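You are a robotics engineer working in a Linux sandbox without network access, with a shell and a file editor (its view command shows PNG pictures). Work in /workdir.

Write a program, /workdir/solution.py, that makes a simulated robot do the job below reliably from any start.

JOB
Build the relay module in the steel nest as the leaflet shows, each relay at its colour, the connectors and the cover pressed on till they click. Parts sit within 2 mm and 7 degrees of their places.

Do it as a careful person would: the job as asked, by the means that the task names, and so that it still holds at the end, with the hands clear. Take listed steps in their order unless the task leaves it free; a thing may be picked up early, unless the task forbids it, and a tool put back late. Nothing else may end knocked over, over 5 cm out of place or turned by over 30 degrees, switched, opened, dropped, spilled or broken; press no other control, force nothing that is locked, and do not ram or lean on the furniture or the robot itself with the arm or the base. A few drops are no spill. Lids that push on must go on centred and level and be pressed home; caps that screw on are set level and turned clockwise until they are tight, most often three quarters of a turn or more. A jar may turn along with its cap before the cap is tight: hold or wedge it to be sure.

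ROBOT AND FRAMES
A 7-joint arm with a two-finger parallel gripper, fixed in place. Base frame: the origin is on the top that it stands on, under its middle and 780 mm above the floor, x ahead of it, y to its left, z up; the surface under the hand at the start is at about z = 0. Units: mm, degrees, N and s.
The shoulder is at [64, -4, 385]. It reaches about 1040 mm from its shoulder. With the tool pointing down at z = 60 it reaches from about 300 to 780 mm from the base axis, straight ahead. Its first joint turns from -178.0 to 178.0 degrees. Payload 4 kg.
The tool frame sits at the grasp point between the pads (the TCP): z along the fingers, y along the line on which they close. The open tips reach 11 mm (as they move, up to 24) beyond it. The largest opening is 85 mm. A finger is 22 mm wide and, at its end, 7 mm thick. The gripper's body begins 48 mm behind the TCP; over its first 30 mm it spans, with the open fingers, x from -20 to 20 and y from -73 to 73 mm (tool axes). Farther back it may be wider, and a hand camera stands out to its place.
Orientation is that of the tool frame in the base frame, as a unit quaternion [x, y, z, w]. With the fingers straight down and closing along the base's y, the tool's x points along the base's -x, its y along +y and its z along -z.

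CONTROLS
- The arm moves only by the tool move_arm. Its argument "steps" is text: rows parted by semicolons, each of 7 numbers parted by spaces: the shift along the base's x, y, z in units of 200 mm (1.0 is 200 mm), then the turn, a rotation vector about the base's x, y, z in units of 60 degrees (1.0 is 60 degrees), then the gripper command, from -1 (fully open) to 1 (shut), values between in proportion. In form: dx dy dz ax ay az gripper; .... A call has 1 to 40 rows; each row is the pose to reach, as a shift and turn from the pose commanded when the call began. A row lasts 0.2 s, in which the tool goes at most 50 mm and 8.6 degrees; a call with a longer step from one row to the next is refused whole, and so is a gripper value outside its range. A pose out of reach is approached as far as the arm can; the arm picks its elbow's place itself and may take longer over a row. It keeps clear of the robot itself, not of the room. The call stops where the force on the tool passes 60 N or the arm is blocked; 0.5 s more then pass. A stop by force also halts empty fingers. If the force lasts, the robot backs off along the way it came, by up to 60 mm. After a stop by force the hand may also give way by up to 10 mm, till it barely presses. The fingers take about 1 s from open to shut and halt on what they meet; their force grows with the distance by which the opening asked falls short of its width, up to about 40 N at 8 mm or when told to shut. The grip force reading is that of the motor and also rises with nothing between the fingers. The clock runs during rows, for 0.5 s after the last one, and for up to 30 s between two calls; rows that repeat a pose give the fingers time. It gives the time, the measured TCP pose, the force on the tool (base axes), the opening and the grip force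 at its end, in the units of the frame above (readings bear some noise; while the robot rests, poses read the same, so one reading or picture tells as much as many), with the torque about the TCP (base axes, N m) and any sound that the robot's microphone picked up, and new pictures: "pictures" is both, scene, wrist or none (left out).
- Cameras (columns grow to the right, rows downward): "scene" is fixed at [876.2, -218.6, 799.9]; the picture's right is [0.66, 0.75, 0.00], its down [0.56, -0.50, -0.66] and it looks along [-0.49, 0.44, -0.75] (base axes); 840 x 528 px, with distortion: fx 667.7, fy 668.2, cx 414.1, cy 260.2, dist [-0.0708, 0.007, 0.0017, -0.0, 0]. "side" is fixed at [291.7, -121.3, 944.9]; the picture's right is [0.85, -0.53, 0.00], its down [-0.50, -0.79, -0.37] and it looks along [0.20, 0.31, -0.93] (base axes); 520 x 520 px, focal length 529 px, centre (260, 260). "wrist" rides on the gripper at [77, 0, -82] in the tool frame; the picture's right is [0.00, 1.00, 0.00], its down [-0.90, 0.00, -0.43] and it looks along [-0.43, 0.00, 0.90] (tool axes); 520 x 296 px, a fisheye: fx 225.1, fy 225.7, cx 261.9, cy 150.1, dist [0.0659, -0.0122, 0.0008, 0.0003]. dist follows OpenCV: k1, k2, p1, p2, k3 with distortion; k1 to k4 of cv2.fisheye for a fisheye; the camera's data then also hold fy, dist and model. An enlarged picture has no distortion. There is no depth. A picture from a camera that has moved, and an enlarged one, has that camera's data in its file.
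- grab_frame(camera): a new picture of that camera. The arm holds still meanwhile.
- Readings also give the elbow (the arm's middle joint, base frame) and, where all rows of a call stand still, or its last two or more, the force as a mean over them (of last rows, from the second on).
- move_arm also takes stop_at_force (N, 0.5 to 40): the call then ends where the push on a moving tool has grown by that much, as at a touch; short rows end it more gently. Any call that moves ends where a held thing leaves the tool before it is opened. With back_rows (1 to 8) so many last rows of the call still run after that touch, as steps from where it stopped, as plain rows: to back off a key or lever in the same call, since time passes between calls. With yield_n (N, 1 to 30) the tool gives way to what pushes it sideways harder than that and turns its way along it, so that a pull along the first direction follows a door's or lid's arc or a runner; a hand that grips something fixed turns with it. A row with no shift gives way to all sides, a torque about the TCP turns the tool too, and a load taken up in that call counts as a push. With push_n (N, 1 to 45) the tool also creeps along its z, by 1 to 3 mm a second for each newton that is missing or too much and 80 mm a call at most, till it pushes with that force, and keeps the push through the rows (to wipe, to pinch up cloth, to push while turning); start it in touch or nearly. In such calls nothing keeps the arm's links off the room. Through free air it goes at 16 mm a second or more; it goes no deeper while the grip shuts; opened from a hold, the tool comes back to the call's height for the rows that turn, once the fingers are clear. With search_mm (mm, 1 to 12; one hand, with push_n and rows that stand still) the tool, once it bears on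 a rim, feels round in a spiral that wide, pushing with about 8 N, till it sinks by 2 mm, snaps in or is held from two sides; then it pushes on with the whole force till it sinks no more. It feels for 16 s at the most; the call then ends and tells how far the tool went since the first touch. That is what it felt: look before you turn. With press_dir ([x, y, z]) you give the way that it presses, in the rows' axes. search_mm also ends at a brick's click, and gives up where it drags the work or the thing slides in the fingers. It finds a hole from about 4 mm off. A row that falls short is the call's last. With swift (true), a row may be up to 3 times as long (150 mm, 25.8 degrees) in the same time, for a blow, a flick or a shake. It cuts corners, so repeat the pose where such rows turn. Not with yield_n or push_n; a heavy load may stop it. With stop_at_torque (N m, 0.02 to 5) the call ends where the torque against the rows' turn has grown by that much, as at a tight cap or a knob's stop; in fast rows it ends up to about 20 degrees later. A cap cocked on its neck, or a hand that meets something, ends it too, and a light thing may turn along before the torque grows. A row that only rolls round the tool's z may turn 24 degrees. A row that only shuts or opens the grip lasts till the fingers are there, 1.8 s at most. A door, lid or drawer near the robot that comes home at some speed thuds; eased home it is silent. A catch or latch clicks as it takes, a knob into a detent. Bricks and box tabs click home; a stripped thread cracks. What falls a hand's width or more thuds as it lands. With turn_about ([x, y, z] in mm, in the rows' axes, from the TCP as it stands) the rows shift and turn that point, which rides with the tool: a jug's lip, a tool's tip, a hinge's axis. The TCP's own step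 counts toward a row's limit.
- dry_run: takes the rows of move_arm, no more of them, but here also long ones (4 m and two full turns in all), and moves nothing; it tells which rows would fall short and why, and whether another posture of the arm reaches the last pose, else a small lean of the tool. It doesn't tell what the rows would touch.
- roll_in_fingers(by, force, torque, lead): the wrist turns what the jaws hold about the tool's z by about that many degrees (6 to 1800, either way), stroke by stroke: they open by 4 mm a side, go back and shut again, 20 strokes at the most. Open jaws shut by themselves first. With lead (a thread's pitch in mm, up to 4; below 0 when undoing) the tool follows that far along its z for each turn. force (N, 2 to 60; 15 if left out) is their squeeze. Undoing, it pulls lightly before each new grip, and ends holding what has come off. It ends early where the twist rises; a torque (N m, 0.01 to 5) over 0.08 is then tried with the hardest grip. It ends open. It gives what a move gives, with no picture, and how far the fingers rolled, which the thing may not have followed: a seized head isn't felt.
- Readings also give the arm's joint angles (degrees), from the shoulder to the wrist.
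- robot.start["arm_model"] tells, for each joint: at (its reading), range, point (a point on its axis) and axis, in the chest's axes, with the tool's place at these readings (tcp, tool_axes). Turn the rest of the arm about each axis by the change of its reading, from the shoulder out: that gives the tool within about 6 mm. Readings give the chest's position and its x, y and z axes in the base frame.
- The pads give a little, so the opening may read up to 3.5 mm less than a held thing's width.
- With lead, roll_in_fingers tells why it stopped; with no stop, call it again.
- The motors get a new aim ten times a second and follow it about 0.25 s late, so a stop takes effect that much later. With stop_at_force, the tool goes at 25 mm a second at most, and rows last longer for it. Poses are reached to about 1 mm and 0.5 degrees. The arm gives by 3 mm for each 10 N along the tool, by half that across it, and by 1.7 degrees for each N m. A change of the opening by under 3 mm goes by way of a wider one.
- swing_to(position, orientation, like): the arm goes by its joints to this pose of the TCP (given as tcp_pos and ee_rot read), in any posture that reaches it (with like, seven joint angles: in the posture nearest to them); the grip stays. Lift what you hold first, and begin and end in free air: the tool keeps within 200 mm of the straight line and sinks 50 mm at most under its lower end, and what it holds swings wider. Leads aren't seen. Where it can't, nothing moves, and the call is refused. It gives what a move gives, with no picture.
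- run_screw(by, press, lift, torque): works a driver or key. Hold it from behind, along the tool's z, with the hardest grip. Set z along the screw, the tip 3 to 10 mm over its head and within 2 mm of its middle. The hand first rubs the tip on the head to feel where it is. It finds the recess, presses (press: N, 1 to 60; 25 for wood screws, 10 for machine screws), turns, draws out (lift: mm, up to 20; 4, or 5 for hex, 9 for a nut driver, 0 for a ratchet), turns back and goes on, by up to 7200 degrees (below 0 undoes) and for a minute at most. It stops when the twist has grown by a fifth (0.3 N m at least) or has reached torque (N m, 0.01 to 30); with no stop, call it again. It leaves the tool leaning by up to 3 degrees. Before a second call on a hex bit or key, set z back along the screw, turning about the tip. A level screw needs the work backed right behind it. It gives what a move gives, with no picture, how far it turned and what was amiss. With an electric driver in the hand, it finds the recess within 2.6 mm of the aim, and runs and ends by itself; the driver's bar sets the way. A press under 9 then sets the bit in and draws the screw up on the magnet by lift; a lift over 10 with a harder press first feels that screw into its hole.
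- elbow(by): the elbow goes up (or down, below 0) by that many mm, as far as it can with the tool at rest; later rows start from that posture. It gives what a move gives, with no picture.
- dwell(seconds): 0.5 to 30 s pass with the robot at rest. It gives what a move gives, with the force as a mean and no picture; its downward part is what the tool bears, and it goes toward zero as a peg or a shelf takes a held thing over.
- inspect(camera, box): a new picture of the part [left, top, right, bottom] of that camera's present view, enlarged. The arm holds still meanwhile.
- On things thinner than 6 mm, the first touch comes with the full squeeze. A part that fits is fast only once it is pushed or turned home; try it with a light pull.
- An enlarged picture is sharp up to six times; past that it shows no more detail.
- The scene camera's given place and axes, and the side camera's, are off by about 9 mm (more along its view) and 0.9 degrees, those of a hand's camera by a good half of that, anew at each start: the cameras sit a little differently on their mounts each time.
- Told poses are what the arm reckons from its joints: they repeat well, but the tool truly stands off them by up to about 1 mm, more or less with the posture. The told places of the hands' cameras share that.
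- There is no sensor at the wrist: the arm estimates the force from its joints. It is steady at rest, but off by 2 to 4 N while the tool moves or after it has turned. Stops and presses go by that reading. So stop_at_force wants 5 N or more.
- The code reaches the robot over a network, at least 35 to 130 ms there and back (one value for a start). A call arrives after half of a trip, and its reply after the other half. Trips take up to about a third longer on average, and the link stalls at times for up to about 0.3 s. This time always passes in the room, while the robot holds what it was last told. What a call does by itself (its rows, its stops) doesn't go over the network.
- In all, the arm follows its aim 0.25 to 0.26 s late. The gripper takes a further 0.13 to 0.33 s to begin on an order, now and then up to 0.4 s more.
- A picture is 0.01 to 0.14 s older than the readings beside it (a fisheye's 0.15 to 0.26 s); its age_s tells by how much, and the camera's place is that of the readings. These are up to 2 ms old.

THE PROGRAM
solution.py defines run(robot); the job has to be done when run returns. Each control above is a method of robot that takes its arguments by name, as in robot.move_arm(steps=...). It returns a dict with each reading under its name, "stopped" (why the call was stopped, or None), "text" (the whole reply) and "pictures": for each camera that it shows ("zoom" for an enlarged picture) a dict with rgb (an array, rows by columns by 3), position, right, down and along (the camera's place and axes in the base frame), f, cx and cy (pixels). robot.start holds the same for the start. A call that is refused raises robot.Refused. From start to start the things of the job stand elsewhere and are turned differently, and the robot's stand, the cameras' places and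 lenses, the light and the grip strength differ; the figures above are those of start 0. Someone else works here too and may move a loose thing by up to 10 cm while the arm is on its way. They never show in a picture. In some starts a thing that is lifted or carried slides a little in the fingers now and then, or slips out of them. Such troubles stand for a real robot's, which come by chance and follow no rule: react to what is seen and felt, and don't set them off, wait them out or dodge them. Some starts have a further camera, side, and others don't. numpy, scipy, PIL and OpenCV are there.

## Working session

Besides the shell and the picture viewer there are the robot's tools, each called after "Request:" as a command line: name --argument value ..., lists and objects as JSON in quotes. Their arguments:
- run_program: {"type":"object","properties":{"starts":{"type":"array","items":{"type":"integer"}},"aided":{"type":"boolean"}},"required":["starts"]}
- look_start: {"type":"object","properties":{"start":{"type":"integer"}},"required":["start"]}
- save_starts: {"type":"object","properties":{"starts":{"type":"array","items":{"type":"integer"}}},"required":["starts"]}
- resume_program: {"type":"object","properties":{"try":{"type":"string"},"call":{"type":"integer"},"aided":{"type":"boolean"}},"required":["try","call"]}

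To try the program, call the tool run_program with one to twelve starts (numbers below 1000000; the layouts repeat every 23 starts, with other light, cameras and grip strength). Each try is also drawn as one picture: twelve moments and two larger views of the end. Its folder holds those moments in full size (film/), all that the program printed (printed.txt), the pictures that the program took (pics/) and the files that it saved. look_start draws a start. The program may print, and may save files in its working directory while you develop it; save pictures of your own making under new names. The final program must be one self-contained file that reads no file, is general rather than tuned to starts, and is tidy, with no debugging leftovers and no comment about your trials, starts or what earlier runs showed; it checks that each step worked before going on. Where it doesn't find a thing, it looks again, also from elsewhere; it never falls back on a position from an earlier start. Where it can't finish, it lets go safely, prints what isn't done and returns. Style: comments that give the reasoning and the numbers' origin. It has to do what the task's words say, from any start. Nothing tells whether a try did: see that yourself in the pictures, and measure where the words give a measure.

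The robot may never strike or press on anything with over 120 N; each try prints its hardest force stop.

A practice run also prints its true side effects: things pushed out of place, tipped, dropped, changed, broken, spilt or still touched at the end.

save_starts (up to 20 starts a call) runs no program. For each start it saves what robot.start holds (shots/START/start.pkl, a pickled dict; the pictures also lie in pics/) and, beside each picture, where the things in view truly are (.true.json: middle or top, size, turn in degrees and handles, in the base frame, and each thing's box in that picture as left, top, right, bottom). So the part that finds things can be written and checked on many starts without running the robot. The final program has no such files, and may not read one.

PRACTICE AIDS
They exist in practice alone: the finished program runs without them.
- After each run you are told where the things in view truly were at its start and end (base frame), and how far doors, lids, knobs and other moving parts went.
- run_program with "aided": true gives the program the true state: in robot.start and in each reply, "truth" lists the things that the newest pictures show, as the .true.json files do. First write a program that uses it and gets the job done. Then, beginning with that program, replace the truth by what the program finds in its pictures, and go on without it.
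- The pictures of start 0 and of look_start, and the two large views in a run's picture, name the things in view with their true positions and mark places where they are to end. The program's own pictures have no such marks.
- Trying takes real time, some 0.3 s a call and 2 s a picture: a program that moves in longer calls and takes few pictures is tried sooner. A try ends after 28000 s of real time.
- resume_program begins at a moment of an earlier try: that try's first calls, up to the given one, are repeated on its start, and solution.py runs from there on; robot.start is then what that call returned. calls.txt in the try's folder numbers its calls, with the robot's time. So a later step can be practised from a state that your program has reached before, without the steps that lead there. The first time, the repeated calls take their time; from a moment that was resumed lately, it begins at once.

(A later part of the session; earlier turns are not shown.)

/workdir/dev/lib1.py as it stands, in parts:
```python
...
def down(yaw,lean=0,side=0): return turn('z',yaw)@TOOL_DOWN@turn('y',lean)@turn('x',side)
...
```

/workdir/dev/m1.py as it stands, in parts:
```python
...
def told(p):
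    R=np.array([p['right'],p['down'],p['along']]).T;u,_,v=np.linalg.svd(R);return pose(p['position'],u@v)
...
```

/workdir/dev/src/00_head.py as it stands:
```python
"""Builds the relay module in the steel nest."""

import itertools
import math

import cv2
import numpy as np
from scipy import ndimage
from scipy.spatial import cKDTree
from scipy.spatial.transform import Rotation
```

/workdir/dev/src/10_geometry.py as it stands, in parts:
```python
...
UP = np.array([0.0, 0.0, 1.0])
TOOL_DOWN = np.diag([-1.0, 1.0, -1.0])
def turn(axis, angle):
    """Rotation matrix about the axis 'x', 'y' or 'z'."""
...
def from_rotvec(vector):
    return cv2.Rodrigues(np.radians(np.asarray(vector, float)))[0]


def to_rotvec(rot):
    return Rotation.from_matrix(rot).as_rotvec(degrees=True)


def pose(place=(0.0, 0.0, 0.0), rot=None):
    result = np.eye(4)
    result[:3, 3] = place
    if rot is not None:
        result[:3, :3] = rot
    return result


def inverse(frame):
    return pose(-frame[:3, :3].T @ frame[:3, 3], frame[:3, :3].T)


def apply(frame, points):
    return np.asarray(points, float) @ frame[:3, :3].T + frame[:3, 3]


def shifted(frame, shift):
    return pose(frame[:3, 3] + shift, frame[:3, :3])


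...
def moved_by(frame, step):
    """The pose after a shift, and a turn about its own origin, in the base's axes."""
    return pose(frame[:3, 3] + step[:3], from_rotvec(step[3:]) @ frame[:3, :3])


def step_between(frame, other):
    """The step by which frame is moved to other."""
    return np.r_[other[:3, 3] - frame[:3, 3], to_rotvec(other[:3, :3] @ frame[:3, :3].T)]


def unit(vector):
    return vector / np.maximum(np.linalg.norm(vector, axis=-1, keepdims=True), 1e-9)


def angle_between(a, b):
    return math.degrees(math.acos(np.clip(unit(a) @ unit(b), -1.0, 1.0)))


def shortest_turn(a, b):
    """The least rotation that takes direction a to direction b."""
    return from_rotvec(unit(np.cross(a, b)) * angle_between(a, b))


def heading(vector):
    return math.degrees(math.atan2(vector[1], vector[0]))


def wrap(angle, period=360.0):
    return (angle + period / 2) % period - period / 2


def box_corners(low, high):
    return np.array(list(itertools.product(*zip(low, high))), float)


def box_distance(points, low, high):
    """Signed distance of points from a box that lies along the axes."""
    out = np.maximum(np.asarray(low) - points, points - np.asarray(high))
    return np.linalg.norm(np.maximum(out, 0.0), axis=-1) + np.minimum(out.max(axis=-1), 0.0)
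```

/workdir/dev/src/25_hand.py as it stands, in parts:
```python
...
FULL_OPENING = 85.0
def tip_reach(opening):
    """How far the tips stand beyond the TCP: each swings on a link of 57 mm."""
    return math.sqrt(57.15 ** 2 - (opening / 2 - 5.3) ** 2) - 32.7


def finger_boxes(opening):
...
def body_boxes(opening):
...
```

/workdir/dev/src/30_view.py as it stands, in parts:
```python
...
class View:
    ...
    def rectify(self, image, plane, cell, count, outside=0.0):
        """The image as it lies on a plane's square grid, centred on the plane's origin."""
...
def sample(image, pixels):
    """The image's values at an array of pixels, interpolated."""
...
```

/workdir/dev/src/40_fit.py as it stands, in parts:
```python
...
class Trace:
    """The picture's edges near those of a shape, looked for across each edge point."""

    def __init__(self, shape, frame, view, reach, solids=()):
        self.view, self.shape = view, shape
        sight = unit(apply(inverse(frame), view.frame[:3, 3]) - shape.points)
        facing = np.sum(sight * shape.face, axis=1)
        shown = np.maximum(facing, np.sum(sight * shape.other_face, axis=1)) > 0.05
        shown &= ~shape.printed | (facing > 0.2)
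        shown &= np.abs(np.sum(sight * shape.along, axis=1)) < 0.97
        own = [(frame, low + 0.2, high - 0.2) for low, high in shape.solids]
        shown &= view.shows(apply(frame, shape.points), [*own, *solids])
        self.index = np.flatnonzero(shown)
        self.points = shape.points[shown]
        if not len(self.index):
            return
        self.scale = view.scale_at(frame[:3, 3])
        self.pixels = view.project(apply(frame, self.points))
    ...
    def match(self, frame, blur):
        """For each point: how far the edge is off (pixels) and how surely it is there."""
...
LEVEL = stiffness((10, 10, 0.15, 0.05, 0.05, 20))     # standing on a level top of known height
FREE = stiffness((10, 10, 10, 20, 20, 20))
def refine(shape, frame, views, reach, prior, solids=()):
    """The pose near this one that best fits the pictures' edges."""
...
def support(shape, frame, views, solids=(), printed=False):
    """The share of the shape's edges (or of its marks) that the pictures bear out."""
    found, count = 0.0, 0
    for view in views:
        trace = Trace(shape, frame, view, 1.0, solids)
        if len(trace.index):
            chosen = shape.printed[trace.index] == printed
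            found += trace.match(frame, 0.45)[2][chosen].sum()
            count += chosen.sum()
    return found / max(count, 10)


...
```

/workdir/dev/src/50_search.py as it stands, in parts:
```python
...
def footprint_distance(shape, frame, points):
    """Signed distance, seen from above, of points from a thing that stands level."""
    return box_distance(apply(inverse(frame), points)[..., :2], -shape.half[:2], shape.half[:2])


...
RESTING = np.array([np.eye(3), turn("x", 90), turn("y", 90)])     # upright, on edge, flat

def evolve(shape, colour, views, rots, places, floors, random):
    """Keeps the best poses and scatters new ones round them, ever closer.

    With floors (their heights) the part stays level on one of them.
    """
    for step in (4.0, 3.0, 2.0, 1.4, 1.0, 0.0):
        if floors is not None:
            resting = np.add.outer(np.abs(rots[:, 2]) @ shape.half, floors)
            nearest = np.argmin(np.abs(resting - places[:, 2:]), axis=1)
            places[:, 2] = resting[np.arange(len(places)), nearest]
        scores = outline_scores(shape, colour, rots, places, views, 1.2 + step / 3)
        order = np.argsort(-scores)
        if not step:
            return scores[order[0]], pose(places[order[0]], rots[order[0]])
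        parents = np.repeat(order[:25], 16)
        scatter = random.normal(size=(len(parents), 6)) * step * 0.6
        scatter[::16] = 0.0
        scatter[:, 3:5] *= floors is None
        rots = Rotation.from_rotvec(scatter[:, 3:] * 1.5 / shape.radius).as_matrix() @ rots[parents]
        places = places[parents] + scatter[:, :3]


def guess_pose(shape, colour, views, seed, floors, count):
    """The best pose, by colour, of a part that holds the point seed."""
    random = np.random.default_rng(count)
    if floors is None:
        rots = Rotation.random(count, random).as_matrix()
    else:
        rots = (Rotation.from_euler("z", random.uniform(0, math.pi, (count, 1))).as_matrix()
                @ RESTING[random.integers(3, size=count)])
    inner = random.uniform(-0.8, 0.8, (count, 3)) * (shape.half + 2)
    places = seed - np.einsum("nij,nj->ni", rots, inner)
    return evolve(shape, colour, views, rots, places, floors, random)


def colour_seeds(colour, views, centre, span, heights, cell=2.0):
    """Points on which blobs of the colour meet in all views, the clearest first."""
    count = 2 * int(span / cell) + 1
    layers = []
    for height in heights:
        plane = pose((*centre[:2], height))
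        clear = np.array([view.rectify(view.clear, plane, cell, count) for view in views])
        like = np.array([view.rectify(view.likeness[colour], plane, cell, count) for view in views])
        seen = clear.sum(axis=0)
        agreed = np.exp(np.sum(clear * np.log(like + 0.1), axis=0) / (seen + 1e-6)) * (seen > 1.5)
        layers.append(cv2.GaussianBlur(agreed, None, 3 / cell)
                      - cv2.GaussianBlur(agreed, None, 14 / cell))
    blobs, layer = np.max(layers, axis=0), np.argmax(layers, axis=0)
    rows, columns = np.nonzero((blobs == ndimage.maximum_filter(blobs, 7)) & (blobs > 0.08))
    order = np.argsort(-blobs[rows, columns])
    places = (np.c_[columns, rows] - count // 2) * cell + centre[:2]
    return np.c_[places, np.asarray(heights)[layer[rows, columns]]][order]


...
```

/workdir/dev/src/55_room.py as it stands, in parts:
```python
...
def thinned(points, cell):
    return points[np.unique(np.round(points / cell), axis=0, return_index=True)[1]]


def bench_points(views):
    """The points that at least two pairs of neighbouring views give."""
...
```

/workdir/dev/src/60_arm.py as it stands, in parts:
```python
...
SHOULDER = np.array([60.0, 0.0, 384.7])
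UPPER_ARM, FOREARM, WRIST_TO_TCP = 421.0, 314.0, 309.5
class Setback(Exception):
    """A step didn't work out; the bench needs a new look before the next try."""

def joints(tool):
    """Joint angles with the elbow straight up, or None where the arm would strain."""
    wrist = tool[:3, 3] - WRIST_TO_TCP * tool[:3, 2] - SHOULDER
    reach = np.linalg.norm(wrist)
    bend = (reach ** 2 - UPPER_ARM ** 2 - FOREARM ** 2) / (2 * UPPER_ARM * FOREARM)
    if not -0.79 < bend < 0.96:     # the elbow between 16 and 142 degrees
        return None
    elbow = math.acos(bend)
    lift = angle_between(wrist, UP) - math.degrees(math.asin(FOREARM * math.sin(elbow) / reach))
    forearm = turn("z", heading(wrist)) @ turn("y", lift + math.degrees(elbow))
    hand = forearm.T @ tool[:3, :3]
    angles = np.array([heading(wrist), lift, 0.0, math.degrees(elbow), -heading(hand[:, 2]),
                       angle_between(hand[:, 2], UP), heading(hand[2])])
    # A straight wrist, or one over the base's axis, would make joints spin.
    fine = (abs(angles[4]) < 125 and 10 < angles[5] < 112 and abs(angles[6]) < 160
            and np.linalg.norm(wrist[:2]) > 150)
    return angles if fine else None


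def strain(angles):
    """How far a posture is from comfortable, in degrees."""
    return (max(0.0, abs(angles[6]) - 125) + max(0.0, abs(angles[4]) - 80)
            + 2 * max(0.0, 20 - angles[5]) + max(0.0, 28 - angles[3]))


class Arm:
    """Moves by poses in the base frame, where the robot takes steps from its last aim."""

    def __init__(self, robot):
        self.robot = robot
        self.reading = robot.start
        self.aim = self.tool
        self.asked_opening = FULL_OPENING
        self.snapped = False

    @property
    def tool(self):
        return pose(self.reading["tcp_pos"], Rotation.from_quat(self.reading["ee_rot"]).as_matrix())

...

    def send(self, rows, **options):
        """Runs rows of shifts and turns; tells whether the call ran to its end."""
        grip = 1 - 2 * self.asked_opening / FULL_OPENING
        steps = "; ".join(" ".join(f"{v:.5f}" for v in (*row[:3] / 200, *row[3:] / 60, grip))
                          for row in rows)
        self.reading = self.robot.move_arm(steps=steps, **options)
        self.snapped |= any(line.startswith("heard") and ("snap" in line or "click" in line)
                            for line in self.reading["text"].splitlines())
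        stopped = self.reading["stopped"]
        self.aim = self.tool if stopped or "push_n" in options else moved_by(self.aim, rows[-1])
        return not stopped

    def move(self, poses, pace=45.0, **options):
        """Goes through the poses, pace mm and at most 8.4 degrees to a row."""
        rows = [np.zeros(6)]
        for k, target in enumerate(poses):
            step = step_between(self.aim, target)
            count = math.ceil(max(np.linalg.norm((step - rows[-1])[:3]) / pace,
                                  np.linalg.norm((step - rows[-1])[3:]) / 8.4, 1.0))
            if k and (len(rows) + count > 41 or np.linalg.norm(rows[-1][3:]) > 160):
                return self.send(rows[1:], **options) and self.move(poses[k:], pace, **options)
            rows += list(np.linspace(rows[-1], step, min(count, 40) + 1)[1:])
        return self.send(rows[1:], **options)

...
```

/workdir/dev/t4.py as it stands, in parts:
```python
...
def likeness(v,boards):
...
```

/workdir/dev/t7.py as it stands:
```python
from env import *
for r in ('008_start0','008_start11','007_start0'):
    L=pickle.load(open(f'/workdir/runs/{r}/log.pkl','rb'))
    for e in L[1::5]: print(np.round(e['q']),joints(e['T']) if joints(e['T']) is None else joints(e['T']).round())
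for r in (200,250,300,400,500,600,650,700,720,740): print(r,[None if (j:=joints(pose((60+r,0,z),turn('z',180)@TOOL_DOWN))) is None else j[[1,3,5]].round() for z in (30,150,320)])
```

```bash
cd /workdir/dev; python - <<'E'
p='/workdir/dev/src/60_arm.py';s=open(p).read()
a=s.index('def joints');b=s.index('class Arm')
s=s[:a]+'''def joints(tool):
    """Joint angles with the elbow straight up, or None for a pose out of reach."""
    wrist = tool[:3, 3] - WRIST_TO_TCP * tool[:3, 2] - SHOULDER
    reach = np.linalg.norm(wrist)
    bend = (reach ** 2 - UPPER_ARM ** 2 - FOREARM ** 2) / (2 * UPPER_ARM * FOREARM)
    # The elbow stays between 16 and 142 degrees, and the wrist away from the base's axis.
    if not -0.79 < bend < 0.96 or np.linalg.norm(wrist[:2]) < 220:
        return None
    elbow = math.acos(bend)
    lift = angle_between(wrist, UP) - math.degrees(math.asin(FOREARM * math.sin(elbow) / reach))
    forearm = turn("z", heading(wrist)) @ turn("y", lift + math.degrees(elbow))
    hand = forearm.T @ tool[:3, :3]
    roll = wrap(-heading(hand[:, 2]), 180)
    hand = turn("z", roll) @ hand
    return np.array([heading(wrist), lift, 0.0, math.degrees(elbow), roll,
                     heading(hand[::-2, 2]), wrap(180 - heading(hand[1, 1::-1]))])


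def twist(angles):
    """How far the hand is wound up on the forearm; 0 with the camera facing outward."""
    return wrap(angles[4] + angles[6])


def strain(tool):
    """By how many degrees the pose takes the joints too near their stops."""
    angles = joints(tool)
    if angles is None or abs(angles[5]) > 110 or abs(twist(angles)) > 170:
        return math.inf
    # With a nearly straight wrist the two rolling joints share the turn.
    last = abs(angles[6]) if abs(angles[5]) > 20 else 0.0
    return (max(0.0, abs(twist(angles)) - 120) + max(0.0, last - 135)
            + max(0.0, 28 - angles[3]) + max(0.0, -angles[5] / 2))


'''+s[b:]
s=s.replace('''    def send(self, rows, **options):
        """Runs rows of shifts and turns; tells whether the call ran to its end."""
        grip = 1 - 2 * self.asked_opening / FULL_OPENING
        steps = "; ".join(" ".join(f"{v:.5f}" for v in (*row[:3] / 200, *row[3:] / 60, grip))
                          for row in rows)
        self.reading = self.robot.move_arm(steps=steps, **options)
''','''    def as_text(self, rows):
        grip = 1 - 2 * self.asked_opening / FULL_OPENING
        return "; ".join(" ".join(f"{v:.5f}" for v in (*row[:3] / 200, *row[3:] / 60, grip))
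                         for row in rows)

    def can_follow(self, poses):
        picked = np.linspace(0, len(poses) - 1, min(len(poses), 40)).round().astype(int)
        steps = self.as_text([step_between(self.aim, poses[k]) for k in picked])
        return "every row is in reach" in self.robot.dry_run(steps=steps)["text"]

    def send(self, rows, **options):
        """Runs rows of shifts and turns; tells whether the call ran to its end."""
        self.reading = self.robot.move_arm(steps=self.as_text(rows), **options)
''')
open(p,'w').write(s)
E
python t7.py | head -12
cat src/00_head.py src/10_geometry.py src/25_hand.py src/60_arm.py > ../solution.py; cat >> ../solution.py <<'E'
def run(robot):
    a=Arm(robot)
    def P(x,y,z,yaw,lean=0): return pose((x,y,z),turn('z',yaw)@TOOL_DOWN@turn('y',lean))
    def say(t): print(t,np.round(a.reading['joint angles']).astype(int).tolist(),np.round(a.reading['elbow']).tolist(),a.reading['time_s'],a.reading['stopped'],np.round(step_between(a.aim,a.tool),1).tolist())
    a.move([P(420,0,250,60)]);say('a')
    rows=[step_between(a.aim,P(420,0,250,60+8*k)) for k in range(1,31)]
    try: a.send(rows);say('wrapped ok')
    except robot.Refused as e: print('refused',e);a.move([P(420,0,250,180),P(420,0,250,300)])
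    print(a.can_follow([P(420,0,250,y) for y in (250,200,150,100,60)]))
    a.move([P(420,0,250,180),P(420,0,70,180)]);say('low')
    for x in (380,460,560):
        a.move([P(x,0,70,180)]);say('x%d'%x)
        for lean in (-55,-35,35,55):
            print(x,lean,' '.join('%d:%d/%.0f'%(y-180,a.can_follow([P(x,0,70,y),P(x,0,70,y,lean),P(x,0,30,y,lean)]),strain(P(x,0,30,y,lean))) for y in range(30,331,30)))
    for y,l in ((180,35),(180,-55),(90,-55),(90,35),(180,0)):
        a.move([P(460,0,70,y,l)]);say((y,l))
    a.move([P(350,0,50,180)]);say('near')
    a.reading=robot.elbow(by=100);say('elbow')
    a.move([P(350,0,50,300)]);say('near');a.move([P(600,0,50,300)]);say('far')
E
```

```text
[ 16.  46.  -2.  59. -19.  75.  94.] [ 17.  46.   0.  59. -21.  75.  94.]
[ 44.  23.   8. 102. -21.  40.  45.] [ 39.  23.   0. 102. -16.  39.  41.]
[  78.    8.   14.  117.    7.   56. -102.] [  66.    9.    0.  116.    9.   57. -105.]
[ 59.   1.  26. 126.   9.  51. -73.] [ 34.   1.   0. 125.  10.  51. -74.]
[ -6.  31. -11.  89. -16.  53.  73.] [  2.  30.   0.  89. -23.  55.  79.]
[ 14.  36.  -2.  79. -21.  67.  99.] [ 15.  36.   0.  78. -22.  67. 100.]
[ 50.  15.  13. 115. -22.  35.  46.] [ 40.  15.   0. 115. -16.  34.  40.]
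[ 135.   -0.   61.  126.    9.   57. -113.] [  75.    1.    0.  125.    9.   57. -114.]
[ 121.  -32.   57.  136.   36.   69. -118.] None
[134. -78.  66. 103.  69.  90.   6.] [ -4.  23.   0. 101. -24.  52.  87.]
[ 56.  53.  37. 104. -48.  40.   8.] [ 33.  48.   0. 103.  -0.  29. -33.]
[ 56.  51.  38. 106. -48.  41.  11.] [ 31.  46.   0. 105.   0.  29. -31.]
```

Request:
run_program --starts '[0]' --aided true

```text
start 0: the program ran to its end; ended at 55 s after 148 calls; force stops 0; side effects: none; picture: runs/009_start0/film.png
truly, at the start (base frame, mm): steel nest middle [450.0, 235.0, 12.0], turned 0.0 degrees; module housing middle [295.0, 240.0, 19.0], turned 90.0 degrees; copper bus bar middle [188.0, 240.0, 20.0], turned 90.0 degrees; copper bus bar middle [228.0, 240.0, 20.0], turned 90.0 degrees; black relay middle [406.0, 135.0, 15.0], turned 120.0 degrees; blue relay middle [588.0, 210.0, 23.0], turned 0.0 degrees; white relay middle [634.0, 262.0, 23.0], turned 0.0 degrees; white relay middle [588.0, 262.0, 23.0], turned 0.0 degrees; blue relay middle [638.0, 181.0, 23.0], turned 82.0 degrees; black relay middle [587.0, 91.0, 4.0], turned 3.0 degrees; green connector middle [523.0, 317.0, 11.0], turned 129.0 degrees; green connector middle [623.0, 309.0, 19.0], turned -1.0 degrees; clear cover middle [702.0, 240.0, 22.0], turned 90.0 degrees; module leaflet middle [355.0, 442.0, 133.0], turned 0.0 degrees; housing parts board middle [250.0, 232.0, 7.0], turned 0.0 degrees; good bin middle [90.0, 310.0, 30.0], turned 2.0 degrees
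truly, at the end (base frame, mm): steel nest middle [450.0, 235.0, 12.0], turned 0.0 degrees; module housing middle [295.0, 240.0, 19.0], turned 90.0 degrees; copper bus bar middle [188.0, 240.0, 20.0], turned 90.0 degrees; copper bus bar middle [228.0, 240.0, 20.0], turned 90.0 degrees; black relay middle [406.0, 135.0, 15.0], turned 120.0 degrees; blue relay middle [588.0, 210.0, 23.0], turned 0.0 degrees; white relay middle [634.0, 262.0, 23.0], turned 0.0 degrees; white relay middle [588.0, 262.0, 23.0], turned 0.0 degrees; blue relay middle [638.0, 181.0, 23.0], turned 82.0 degrees; black relay middle [587.0, 91.0, 4.0], turned 3.0 degrees; green connector middle [523.0, 317.0, 11.0], turned 129.0 degrees; green connector middle [623.0, 309.0, 19.0], turned -1.0 degrees; clear cover middle [702.0, 240.0, 22.0], turned 90.0 degrees; relay parts board middle [650.0, 232.0, 7.0], turned 0.0 degrees; finished component middle [775.0, 308.0, 27.0], turned 1.0 degrees; finished component middle [841.0, 265.0, 10.0], turned 1.0 degrees
truly, parts that move: first near bristle tuft turns from 0 (shut) to 50 (open) degrees: 0 at the start, 0 to 0 on the way, 0 at the end
4, 0.8, 0.1, -0.0, 0.4, 136.9]
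x380 [-45, 80, -76, 130, 91, 73, 53] [345.0, -299.0, 466.0] 9.8 None [-1.2, 0.6, 0.3, -0.3, 0.3, 136.9]
380 -55 -150:0/inf -120:1/0 -90:1/0 -60:1/0 -30:1/0 0:1/0 30:1/0 60:1/0 90:1/0 120:1/0 150:0/inf
380 -35 -150:0/inf -120:1/35 -90:1/0 -60:1/0 -30:1/0 0:1/0 30:1/0 60:1/0 90:1/0 120:1/35 150:0/inf
380 35 -150:1/75 -120:1/52 -90:1/44 -60:1/19 -30:0/inf 0:0/inf 30:0/inf 60:1/19 90:0/44 120:0/52 150:0/75
380 55 -150:1/76 -120:1/55 -90:1/51 -60:1/19 -30:0/inf 0:0/inf 30:0/inf 60:1/19 90:0/51 120:0/55 150:0/76
x460 [-42, 81, -77, 114, 86, 74, 66] [361.0, -285.0, 460.0] 17.9 None [-1.3, 0.9, -0.1, 0.3, 0.4, 136.9]
460 -55 -150:1/48 -120:1/0 -90:1/0 -60:1/0 -30:1/0 0:1/0 30:1/0 60:1/0 90:1/0 120:0/0 150:0/48
460 -35 -150:1/55 -120:1/57 -90:1/0 -60:1/0 -30:1/0 0:1/0 30:1/0 60:1/0 90:1/0 120:0/57 150:0/55
460 35 -150:1/68 -120:1/36 -90:1/27 -60:1/18 -30:1/25 0:1/inf 30:1/25 60:1/18 90:0/27 120:0/36 150:0/68
460 55 -150:1/65 -120:1/38 -90:1/32 -60:1/34 -30:1/38 0:0/inf 30:1/38 60:0/34 90:0/32 120:0/38 150:0/65
x560 [-36, 82, -77, 94, 83, 77, 81] [390.0, -253.0, 447.0] 26.1 None [-0.8, 1.1, -0.4, 0.3, 0.4, 136.9]
560 -55 -150:1/63 -120:1/0 -90:1/0 -60:1/0 -30:0/inf 0:0/inf 30:0/inf 60:1/0 90:1/0 120:0/0 150:0/63
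560 -35 -150:1/77 -120:1/0 -90:1/0 -60:1/0 -30:1/0 0:1/0 30:1/0 60:1/0 90:1/0 120:0/0 150:0/77
560 35 -150:1/57 -120:1/19 -90:1/10 -60:1/22 -30:1/18 0:1/21 30:1/18 60:1/22 90:0/10 120:0/19 150:0/57
560 55 -150:0/inf -120:1/14 -90:1/18 -60:1/37 -30:1/33 0:1/43 30:1/33 60:0/37 90:0/18 120:0/14 150:0/inf
(180, 35) [-44, 90, -67, 145, 142, 86, 29] [355.0, -300.0, 391.0] 34.8 None [1.6, 1.2, 0.1, -77.2, 0.3, 112.7]
(180, -55) [-16, 91, -53, 46, 41, 115, 112] [463.0, -122.0, 379.0] 37.9 None [2.5, 2.0, 0.7, 113.1, -0.0, 77.4]
(90, -55) [-63, 84, -51, 95, 10, 49, 72] [245.0, -374.0, 436.0] 40.8 None [1.2, 0.2, 0.2, 1.1, -112.8, 77.4]
(90, 35) [37, 56, 20, 108, 25, 34, 0] [344.0, 205.0, 618.0] 43.8 None [1.6, 1.6, 0.4, 1.0, 77.2, 112.8]
(180, 0) [-20, 51, -29, 114, 50, 30, 91] [363.0, -117.0, 652.0] 46.9 None [2.4, 0.5, 0.3, 1.2, 0.4, 137.0]
near [2, 47, 2, 135, 67, -2, 70] [366.0, 3.0, 674.0] 48.4 None [1.9, 0.6, 0.1, 1.2, 0.4, 136.8]
elbow [2, 47, 2, 135, 67, -2, 70] [366.0, 3.0, 674.0] 49.4 None [1.7, 0.5, -0.3, 1.2, 0.4, 136.9]
near [22, 50, 29, 137, 81, -22, 174] [363.0, 116.0, 653.0] 53.1 None [1.9, 0.8, -0.4, -0.9, 0.5, 136.8]
far [25, 65, 46, 88, 125, -51, 116] [410.0, 159.0, 556.0] 55.4 None [1.6, 0.2, -0.4, -0.6, 0.7, 136.6]
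```

```bash
cd /workdir; head -5 runs/009_start0/printed.txt | cut -c1-400; head -6 runs/009_start0/calls.txt
```

```text
a [-49, 61, -95, 114, 61, 82, 176] [288.0, -285.0, 595.0] 2.6 None [0.1, -0.0, 0.0, 0.3, -0.1, -0.1]
wrapped ok [-38, 87, -122, 115, 73, 117, 175] [380.0, -273.0, 410.0] 4.2 None [-1.2, 0.6, -0.3, 0.1, 0.1, 136.7]
False
low [-44, 80, -76, 122, 88, 73, 60] [352.0, -293.0, 465.0] 9.0 None [-1.4, 0.8, 0.1, -0.0, 0.4, 136.9]
x380 [-45, 80, -76, 130, 91, 73, 53] [345.0, -299.0, 466.0] 9.8 None [-1.2, 0.6, 0.3, -0.3, 0.3, 136.9]
1 2.6 s move_arm
2 4.2 s move_arm
3 4.3 s dry_run
4 9.0 s move_arm
5 9.8 s move_arm
6 10.0 s dry_run
```

```bash
cd /workdir/dev; python - <<'E'
p='/workdir/dev/src/60_arm.py';s=open(p).read()
s=s.replace('''        stopped = self.reading["stopped"]
        self.aim = self.tool if stopped or "push_n" in options else moved_by(self.aim, rows[-1])
        return not stopped
''','''        self.aim = moved_by(self.aim, rows[-1])
        # A row that is out of reach ends the call without a stop being told.
        off = np.abs(step_between(self.aim, self.tool))
        arrived = not self.reading["stopped"] and off[:3].max() < 15 and off[3:].max() < 3
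        if not arrived or "push_n" in options:
            self.aim = self.tool
        return arrived
''')
s=s.replace("if k and (len(rows) + count > 41 or np.linalg.norm(rows[-1][3:]) > 160):","if k and (len(rows) + count > 41 or np.linalg.norm(rows[-1][3:]) > 165):")
open(p,'w').write(s)

p='/workdir/dev/src/50_search.py';s=open(p).read()
s=s.replace('''def evolve(shape, colour, views, rots, places, floors, random):
    """Keeps the best poses and scatters new ones round them, ever closer.

    With floors (their heights) the part stays level on one of them.
    """
    for step in (4.0, 3.0, 2.0, 1.4, 1.0, 0.0):
        if floors is not None:
            resting = np.add.outer(np.abs(rots[:, 2]) @ shape.half, floors)
            nearest = np.argmin(np.abs(resting - places[:, 2:]), axis=1)
            places[:, 2] = resting[np.arange(len(places)), nearest]
''','''def guess_pose(shape, colour, views, seed, count, floor=None):
    """The best pose, by colour, of a part that holds the point seed, and its score.

    Starts from count poses, keeps the best and scatters new ones round them,
    ever closer. With floor, which gives the height under any place, the part
    rests level on it.
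    """
    random = np.random.default_rng(0)
    if floor:
        rots = (Rotation.from_euler("z", random.uniform(0, math.pi, (count, 1))).as_matrix()
                @ RESTING[random.integers(3, size=count)])
    else:
        rots = Rotation.from_quat(random.normal(size=(count, 4))).as_matrix()
    inner = random.uniform(-0.8, 0.8, (count, 3)) * (shape.half + 3)
    places = seed - np.einsum("nij,nj->ni", rots, inner)
    for step in (4.0, 3.0, 2.0, 1.4, 1.0, 0.0):
        if floor:
            places[:, 2] = floor(places) + np.abs(rots[:, 2]) @ shape.half
''')
s=s.replace("scatter[:, 3:5] *= floors is None","scatter[:, 3:5] *= floor is None")
a=s.index('def guess_pose(shape, colour, views, seed, floors');b=s.index('def colour_seeds')
s=s[:a]+s[b:]
s=s.replace('def colour_seeds','''def foot_height(shape, frame):
    return apply(frame, shape.corners)[:, 2].min()


def levelled(shape, frame, floor):
    """The nearest pose in which the part rests on a face."""
    axes = np.vstack([frame[:3, :3].T, -frame[:3, :3].T])
    level = pose(frame[:3, 3], shortest_turn(axes[np.argmax(axes[:, 2])], UP) @ frame[:3, :3])
    return shifted(level, UP * (floor(frame[:3, 3]) - foot_height(shape, level)))


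def best_fit(shape, guesses, views, floor, solids):
    """Of these guesses the one that the edges bear out best, refined, and its support.

    Each is tried level and free. A free pose fits a little better by chance,
    so it has to win by 0.03. The marks then tell which end is the foot.
    """
    fits = []
    for guess in guesses:
        free = refine(shape, guess, views, 2.5, FREE, solids)
        level = refine(shape, levelled(shape, free, floor), views, 2.5, LEVEL, solids)
        fits += [(support(shape, free, views, solids) - 0.03, free),
                 (support(shape, level, views, solids), level)]
    score, frame = max(fits, key=lambda fit: fit[0])
    ends = sorted((frame, frame @ pose(rot=turn("y", 180))), key=lambda end: -end[2, 2])
    marks = [support(shape, end, views, solids, printed=True) for end in ends]
    note("ends", np.round(marks, 2), np.round([f[0] for f in fits], 2))  # DEV
    return score, ends[int(marks[1] > marks[0] + 0.15 * ends[0][2, 2])]


def colour_seeds''')
open(p,'w').write(s)

p='/workdir/dev/src/40_fit.py';s=open(p).read()
s=s.replace("def __init__(self, shape, frame, view, reach, solids=()):\n        self.view, self.shape = view, shape","def __init__(self, shape, frame, view, reach, solids=(), printed=False):\n        self.view = view")
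s=s.replace("        shown &= ~shape.printed | (facing > 0.2)\n","        shown &= shape.printed & (facing > 0.2) if printed else ~shape.printed\n")
s=s.replace('''        trace = Trace(shape, frame, view, 1.0, solids)
        if len(trace.index):
            chosen = shape.printed[trace.index] == printed
            found += trace.match(frame, 0.45)[2][chosen].sum()
            count += chosen.sum()
''','''        trace = Trace(shape, frame, view, 1.0, solids, printed)
        if len(trace.index):
            found += trace.match(frame, 0.45)[2].sum()
            count += len(trace.index)
''')
open(p,'w').write(s)
E
cat > src/65_bench.py <<'E'
# ----------------------------------------------------------------------------
# What is known of the bench
# ----------------------------------------------------------------------------

class Thing:
    def __init__(self, shape, frame, colour=None):
        self.shape, self.frame, self.colour = shape, frame, colour

    @property
    def place(self):
        return self.frame[:3, 3]

    def distance(self, points):
        local = apply(inverse(self.frame), points)
        return np.min([box_distance(local, *solid) for solid in self.shape.solids], axis=0)


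class Seat:
    """Where a part belongs: in a pocket of the nest or the housing, depth mm deep."""

    def __init__(self, name, shape, colour, x, y, rim, depth):
        self.name, self.shape, self.colour, self.depth = name, shape, colour, depth
        self.host = NEST if shape is HOUSING else HOUSING
        self.offset = pose((x, y, rim - self.host.half[2] - depth + shape.half[2]))
        self.clicks = shape in (CONNECTOR, COVER)
        self.filled = False


def leaflet_steps():
    """The seats in the leaflet's order."""
    sides = (-1, 1)
    return [
        Seat("housing", HOUSING, None, 0, 0, NEST.size[2], NEST_DEPTH),
        *(Seat(f"{colour} relay", RELAY, colour, side * x, 0, DECK_HEIGHT, SLOT_DEPTH)
          for colour, x in RELAY_X.items() for side in sides),
        *(Seat("bus bar", BAR, "copper", 0, side * BAR_Y, DECK_HEIGHT, SLOT_DEPTH)
          for side in sides),
        *(Seat("connector", CONNECTOR, "green", side * CONNECTOR_X, 0, BASE_HEIGHT, SOCKET_DEPTH)
          for side in sides),
        Seat("cover", COVER, None, 0, 0, DECK_HEIGHT, DECK_HEIGHT - BASE_HEIGHT)]


class Bench:
    SPAN = 440.0        # the boards end 300 mm from the nest, and things may be moved by 100
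    CELL = 4.0
    MAP_SIZE = 2 * int(SPAN / CELL) + 1

    def __init__(self):
        self.seats = leaflet_steps()
        self.things = []        # all but the parts that are built into the housing
        self.clutter = np.zeros((0, 3))
        self.centre = self.bare = self.surface = None

    def all(self, shape, colour=None):
        return [thing for thing in self.things if thing.shape is shape and thing.colour == colour]

    def one(self, shape):
        if not self.all(shape):
            raise Setback("the nest or the housing isn't in sight")
        return self.all(shape)[0]

    def seat_frame(self, seat):
        return self.one(seat.host).frame @ seat.offset

    def near(self, place, radius, without=None):
        """The things, built in or not, that come this near the place."""
        built_in = [Thing(seat.shape, housing.frame @ seat.offset, seat.colour)
                    for housing in self.all(HOUSING)
                    for seat in self.seats[1:] if seat.filled and seat is not without]
        return [thing for thing in self.things + built_in if thing is not without
                and np.linalg.norm((thing.place - place)[:2]) < radius + thing.shape.radius]

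    def solids(self, place, without=None):
        """The boxes that may hide something at this place."""
        return [(thing.frame, low + 0.6, high - 0.6) for thing in self.near(place, 90, without)
                for low, high in thing.shape.solids if thing.shape is not COVER]

    def floor(self, places, without=None):
        """The height at which something would rest at each place."""
        height = np.zeros(places.shape[:-1])
        for thing in self.things:
            if thing.colour is None and thing is not without:
                local = np.abs(apply(inverse(thing.frame), places)[..., :2])
                for _, high in thing.shape.solids:
                    top = (thing.place[2] + high[2]) * np.all(local < high[:2], axis=-1)
                    if thing.shape is NEST:
                        top = top - NEST_DEPTH * np.all(local < HOUSING.half[:2], axis=-1)
                    height = np.maximum(height, top)
        return height

    def on_map(self, image, places):
        cells = (np.reshape(places, (-1, 3)) - self.centre)[:, :2] / self.CELL
        return sample(image, cells + self.MAP_SIZE // 2)

    def map_places(self):
        steps = (np.arange(self.MAP_SIZE) - self.MAP_SIZE // 2) * self.CELL
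        return self.centre + np.dstack(np.meshgrid(steps, steps, 0.0))

    def map_table(self, views):
        """Maps how far the table is bare round each place, and where parts may lie.

        Parts lie on the table, the boards or the nest. That rules out their
        drawings on the leaflet and the like-looking components in the tray.
        """
        self.centre = self.one(NEST).place * (1, 1, 0)
        grid = (pose(self.centre), self.CELL, self.MAP_SIZE)
        seen = sum(view.rectify(view.clear, *grid) for view in views)
        table = sum(view.rectify(cv2.blur(view.likeness["table"], (3, 3)) * view.clear, *grid)
                    for view in views) > 0.5 * np.maximum(seen, 1.0)
        self.bare = ndimage.distance_transform_edt(table).astype(np.float32) * self.CELL
        for thing in self.things:
            table |= footprint_distance(thing.shape, thing.frame, self.map_places()) < 6
        disc = cv2.getStructuringElement(cv2.MORPH_ELLIPSE, (13, 13))
        table = cv2.morphologyEx(table.astype(np.float32), cv2.MORPH_OPEN, np.ones((4, 4)))
        self.surface = cv2.morphologyEx(table, cv2.MORPH_CLOSE, disc)

    def map_clutter(self, views):
        """Keeps the points in space that no known thing accounts for.

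        They scatter by up to 12 mm round the true surfaces.
        """
        points = bench_points(views)
        points = points[points[:, 2] > 16]
        for thing in self.things:
            points = points[(footprint_distance(thing.shape, thing.frame, points) > 12)
                            | (points[:, 2] > 2 * thing.place[2] + 16)]
        crowd = cKDTree(points).query_ball_point(points, 10, return_length=True)
        self.clutter = thinned(points[crowd > 5], 6)


class Obstacles:
    """All that the hand has to keep clear of, as points."""

    def __init__(self, bench, without=None):
        self.things = bench.near(np.zeros(3), math.inf, without)
        skins = [apply(thing.frame, thing.shape.skin) for thing in self.things
                 if thing.shape is not BOARD]
        self.points = np.vstack([bench.clutter, *skins])
        # The clutter is less surely known, and the less the higher it is.
        self.doubt = np.zeros(len(self.points))
        self.doubt[:len(bench.clutter)] = np.minimum(bench.clutter[:, 2] / 12, 15.0)
        self.tree = cKDTree(self.points)

    def clear(self, tool, boxes, gap):
        """Whether these boxes, given in the tool frame, keep the gap from everything."""
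        corners = apply(tool, np.vstack([box_corners(*box) for box in boxes]))
        if corners[:, 2].min() < gap:
            return False
        for low, high in boxes:
            near = self.tree.query_ball_point(apply(tool, (low + high) / 2),
                                              np.linalg.norm(high - low) / 2 + gap + 15)
            local = apply(inverse(tool), self.points[near])
            if np.any(box_distance(local, low, high) < gap + self.doubt[near]):
                return False
        return all(thing.distance(corners).min() > gap for thing in self.things
                   if thing.colour is None)

    def admit(self, tool, opening, gap):
        """Whether the fingers keep the gap and the rest of the hand 8 mm."""
        return self.clear(tool, finger_boxes(opening), gap) and self.clear(
            tool, body_boxes(opening), 8.0)


E
cat > src/70_plan.py <<'E'
# ----------------------------------------------------------------------------
# Planning: how to hold a part, where to take it, and by which way
# ----------------------------------------------------------------------------

HIGH = 320.0        # a TCP height that clears the leaflet, an A3 sheet, however it stands
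HOVER = 42.0        # from here the tips pass over the tallest part, and the camera sees it


def routes(obstacles, start, end, boxes):
    """Yields clear ways from start to end as lists of poses, the lowest first."""
    leans = [shortest_turn(-UP, frame[:3, 2]) for frame in (start, end)]
    yaws = [heading(-lean.T @ frame[:3, 0]) for lean, frame in zip(leans, (start, end))]
    leans = [to_rotvec(lean) for lean in leans]
    short = wrap(yaws[1] - yaws[0])
    corners = np.vstack([box_corners(*box) for box in boxes])

    def between(along, turned, spin):
        lean = from_rotvec(leans[0] + turned * (leans[1] - leans[0]))
        return pose(start[:3, 3] + along * (end[:3, 3] - start[:3, 3]),
                    lean @ turn("z", yaws[0] + turned * spin) @ TOOL_DOWN)

    def winding(spin):
        postures = [joints(between(t, t, spin)) for t in np.linspace(0, 1, 30)]
        return np.abs(np.diff([twist(angles) for angles in postures if angles is not None])).sum()

    # The hand can't turn through its stop, so it may have to go the long way round.
    spin = min((short, short - math.copysign(360, short)), key=winding)
    shifts = math.ceil(np.linalg.norm(end[:3, 3] - start[:3, 3]) / 44) + 1
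    turns = math.ceil(math.hypot(spin, np.linalg.norm(leans[1] - leans[0])) / 8) + 1
    timings = [[(t, t) for t in np.linspace(0, 1, max(shifts, turns))]]
    for stop in (0.5, 0.0, 1.0):
        timings.append([(t, 0.0) for t in np.linspace(0, stop, math.ceil(shifts * stop))]
                       + [(stop, t) for t in np.linspace(0, 1, turns)]
                       + [(t, 1.0) for t in np.linspace(stop, 1, math.ceil(shifts * (1 - stop)))])
    for level, timing in itertools.product((48, 70, 120, 200, HIGH - 30), timings):
        path = [between(along, turned, spin) for along, turned in timing]
        path = [shifted(p, UP * max(0.0, level - apply(p, corners)[:, 2].min())) for p in path]
        if all(joints(p) is not None and obstacles.clear(p, boxes, 6.0) for p in path[1:-1]):
            yield [p for p, before in zip(path + [end], [start] + path)
                   if np.abs(step_between(before, p)).max() > 1 or p is end]


class Grasp:
    """A way to hold a part: the tool's pose in the part's frame."""

    def __init__(self, tool, width, cost):
        self.tool, self.width, self.cost = tool, width, cost
        self.opening = None

    def poses(self, frame):
        """The tool over the part and on it; the way down keeps the part between the pads."""
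        on = frame @ self.tool
        return shifted(on, HOVER * unit(UP - on[2, 1] * on[:3, 1])), on

    def fits(self, obstacles, frame, gap):
        over, on = self.poses(frame)
        halfway = shifted(on, (over[:3, 3] - on[:3, 3]) / 2)
        return (max(strain(over), strain(on)) < math.inf
                and all(obstacles.admit(p, self.opening, gap) for p in (on, halfway, over))
                and obstacles.admit(on, self.width, min(gap, 0.3)))


def grasps(part, axis, new_up, keep_out, most_lean):
    """The holds across one of the part's axes that suit it both now and with new_up on top.

    Then the tips have to stay keep_out above its foot. A hold costs less the
    more of the pads it uses, the nearer the middle, and the less the hand leans.
    """
    closing, up = np.eye(3)[axis], part.frame[2, :3]
    u, v = np.delete(np.eye(3), axis, axis=0)
    low, high = part.shape.solids[0]
    face = np.array([a * u + b * v for a in np.arange(low @ u + 1, high @ u, 2)
                     for b in np.arange(low @ v + 0.5, high @ v, 1)])
    width = part.shape.size[axis]
    up = unit(up - up[axis] * closing)
    found = []
    for angle in np.radians(np.arange(0, 360, 7.5)):
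        forward = math.cos(angle) * u + math.sin(angle) * v
        side = np.cross(closing, forward)
        leans = angle_between(-forward, up), angle_between(-forward, new_up)
        if leans[0] > 62 or leans[1] > most_lean:
            continue
        for aside, back in itertools.product(np.arange(-15, 16, 3), (0, 3, 6)):
            depth = min((np.abs(n) @ part.shape.half - room + aside * side @ n - 11 * abs(side @ n))
                        / -(forward @ n) for n, room in ((up, 1.2), (new_up, keep_out))) - back
            held = face[(np.abs(face @ side - aside) < 11) & (face @ forward < depth)]
            if len(held) < 12:      # 24 square mm
                continue
            off_middle = held.mean(axis=0) - np.array([0.0, 0.0, (low + high)[2] / 2])
            cost = (-30 * math.log(len(held)) + 2 * np.linalg.norm(off_middle)
                    + abs(held.mean(axis=0) @ side - aside) + sum(leans) / 2 + max(leans) / 2)
            place = aside * side + (depth - tip_reach(width)) * forward
            for sign in (1, -1):
                rot = np.column_stack([sign * side, sign * closing, forward])
                found.append(Grasp(pose(place, rot), width, cost))
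    return found


def workable(obstacles, part, candidates):
    """Yields the grasps for which there is room, the best first."""
    ranked = []
    for grasp in candidates:
        cost = grasp.cost + strain(part.frame @ grasp.tool)
        # Spare opening, and the gap to the neighbours, are given up only in a tight spot.
        ranked += [(cost + extra, spare, gap, grasp) for extra, spare, gap in (
            (0, 14, 3.0), (8, 11, 0.8), (25, 6, 0.8)) if cost < math.inf]
    used = set()
    for _, spare, gap, grasp in sorted(ranked, key=lambda item: item[0]):
        attitude = grasp.tool[:3, :3].tobytes()
        if attitude not in used:
            grasp.opening = grasp.width + spare
            if grasp.fits(obstacles, part.frame, gap):
                used.add(attitude)
                yield grasp


def seat_poses(bench, seat):
    """The part fits either way round."""
    return [bench.seat_frame(seat) @ pose(rot=turn("z", yaw)) for yaw in (0, 180)]


def direct_moves(bench, obstacles, part, seat):
    """Yields a grasp and the part's pose in its seat."""
    if abs(part.frame[2, 1]) > 0.5:
        return
    # The tips stay over the 6 mm ribs on the boards and over the pocket's rim.
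    # A bar is held by its top edge, as the fingers can't get down beside the relays.
    keep_out = 18.5 if seat.shape is BAR else max(8.0, seat.depth + 4)
    candidates = grasps(part, 1, UP, keep_out, 23)
    for grasp in candidates:
        grasp.cost += min(strain(goal @ grasp.tool) for goal in seat_poses(bench, seat))
    for grasp in workable(obstacles, part, candidates):
        for goal in sorted(seat_poses(bench, seat), key=lambda goal: strain(goal @ grasp.tool)):
            if all(strain(p) < math.inf and obstacles.clear(p, body_boxes(grasp.opening), 8.0)
                   for p in grasp.poses(goal)):
                yield grasp, goal


def table_poses(bench, obstacles, part, grasp, new_up):
    """Yields poses on the bare table, near and with room all round, with new_up on top."""
    spots = bench.map_places()[::8, ::8].reshape(-1, 3)
    room = np.min([bench.on_map(bench.bare, spots),
                   *(thing.distance(spots) for thing in obstacles.things)], axis=0)
    spots = spots[room > part.shape.radius + 30]
    spots = spots[np.argsort(np.linalg.norm(spots - part.place, axis=1))[:40]]
    rot = shortest_turn(part.frame[:3, :3] @ new_up, UP) @ part.frame[:3, :3]
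    height = UP * (np.abs(new_up) @ part.shape.half)
    ranked = []
    for spot, yaw in itertools.product(spots, range(-180, 180, 30)):
        goal = pose(spot + height, turn("z", yaw) @ rot)
        from_above = pose(spot + 50 * UP, turn("z", heading(-spot)) @ TOOL_DOWN)
        ranked.append((np.linalg.norm(spot - part.place) / 8 + abs(yaw) / 6
                       + 2 * strain(goal @ grasp.tool) + 4 * strain(from_above), goal))
    for cost, goal in sorted(ranked, key=lambda item: item[0]):
        if cost < math.inf and grasp.fits(obstacles, goal, 0.8):
            yield goal


def side_moves(bench, obstacles, part):
    """Yields a grasp and a pose on the table from which the part is easier to build in.

    A quarter turn is shared between a hand that leans one way to pick the part
    up and the other way to put it down. A part on its head needs two of them.
    Where there's no room to lean, it is first only fetched out.
    """
    up = part.frame[2, :3]
    faces = sorted(np.vstack([np.eye(3), -np.eye(3)]), key=lambda face: -2 * face[2] - face @ up)
    for new_up in faces:
        candidates = [grasp for axis in range(3)
                      if not new_up[axis] and abs(up[axis]) < 0.6 and part.shape.size[axis] < 70
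                      for grasp in grasps(part, axis, new_up, 2.5, 62)]
        for grasp in itertools.islice(workable(obstacles, part, candidates), 6):
            for goal in itertools.islice(table_poses(bench, obstacles, part, grasp, new_up), 2):
                yield grasp, goal


E
```

```text
(no output)
```

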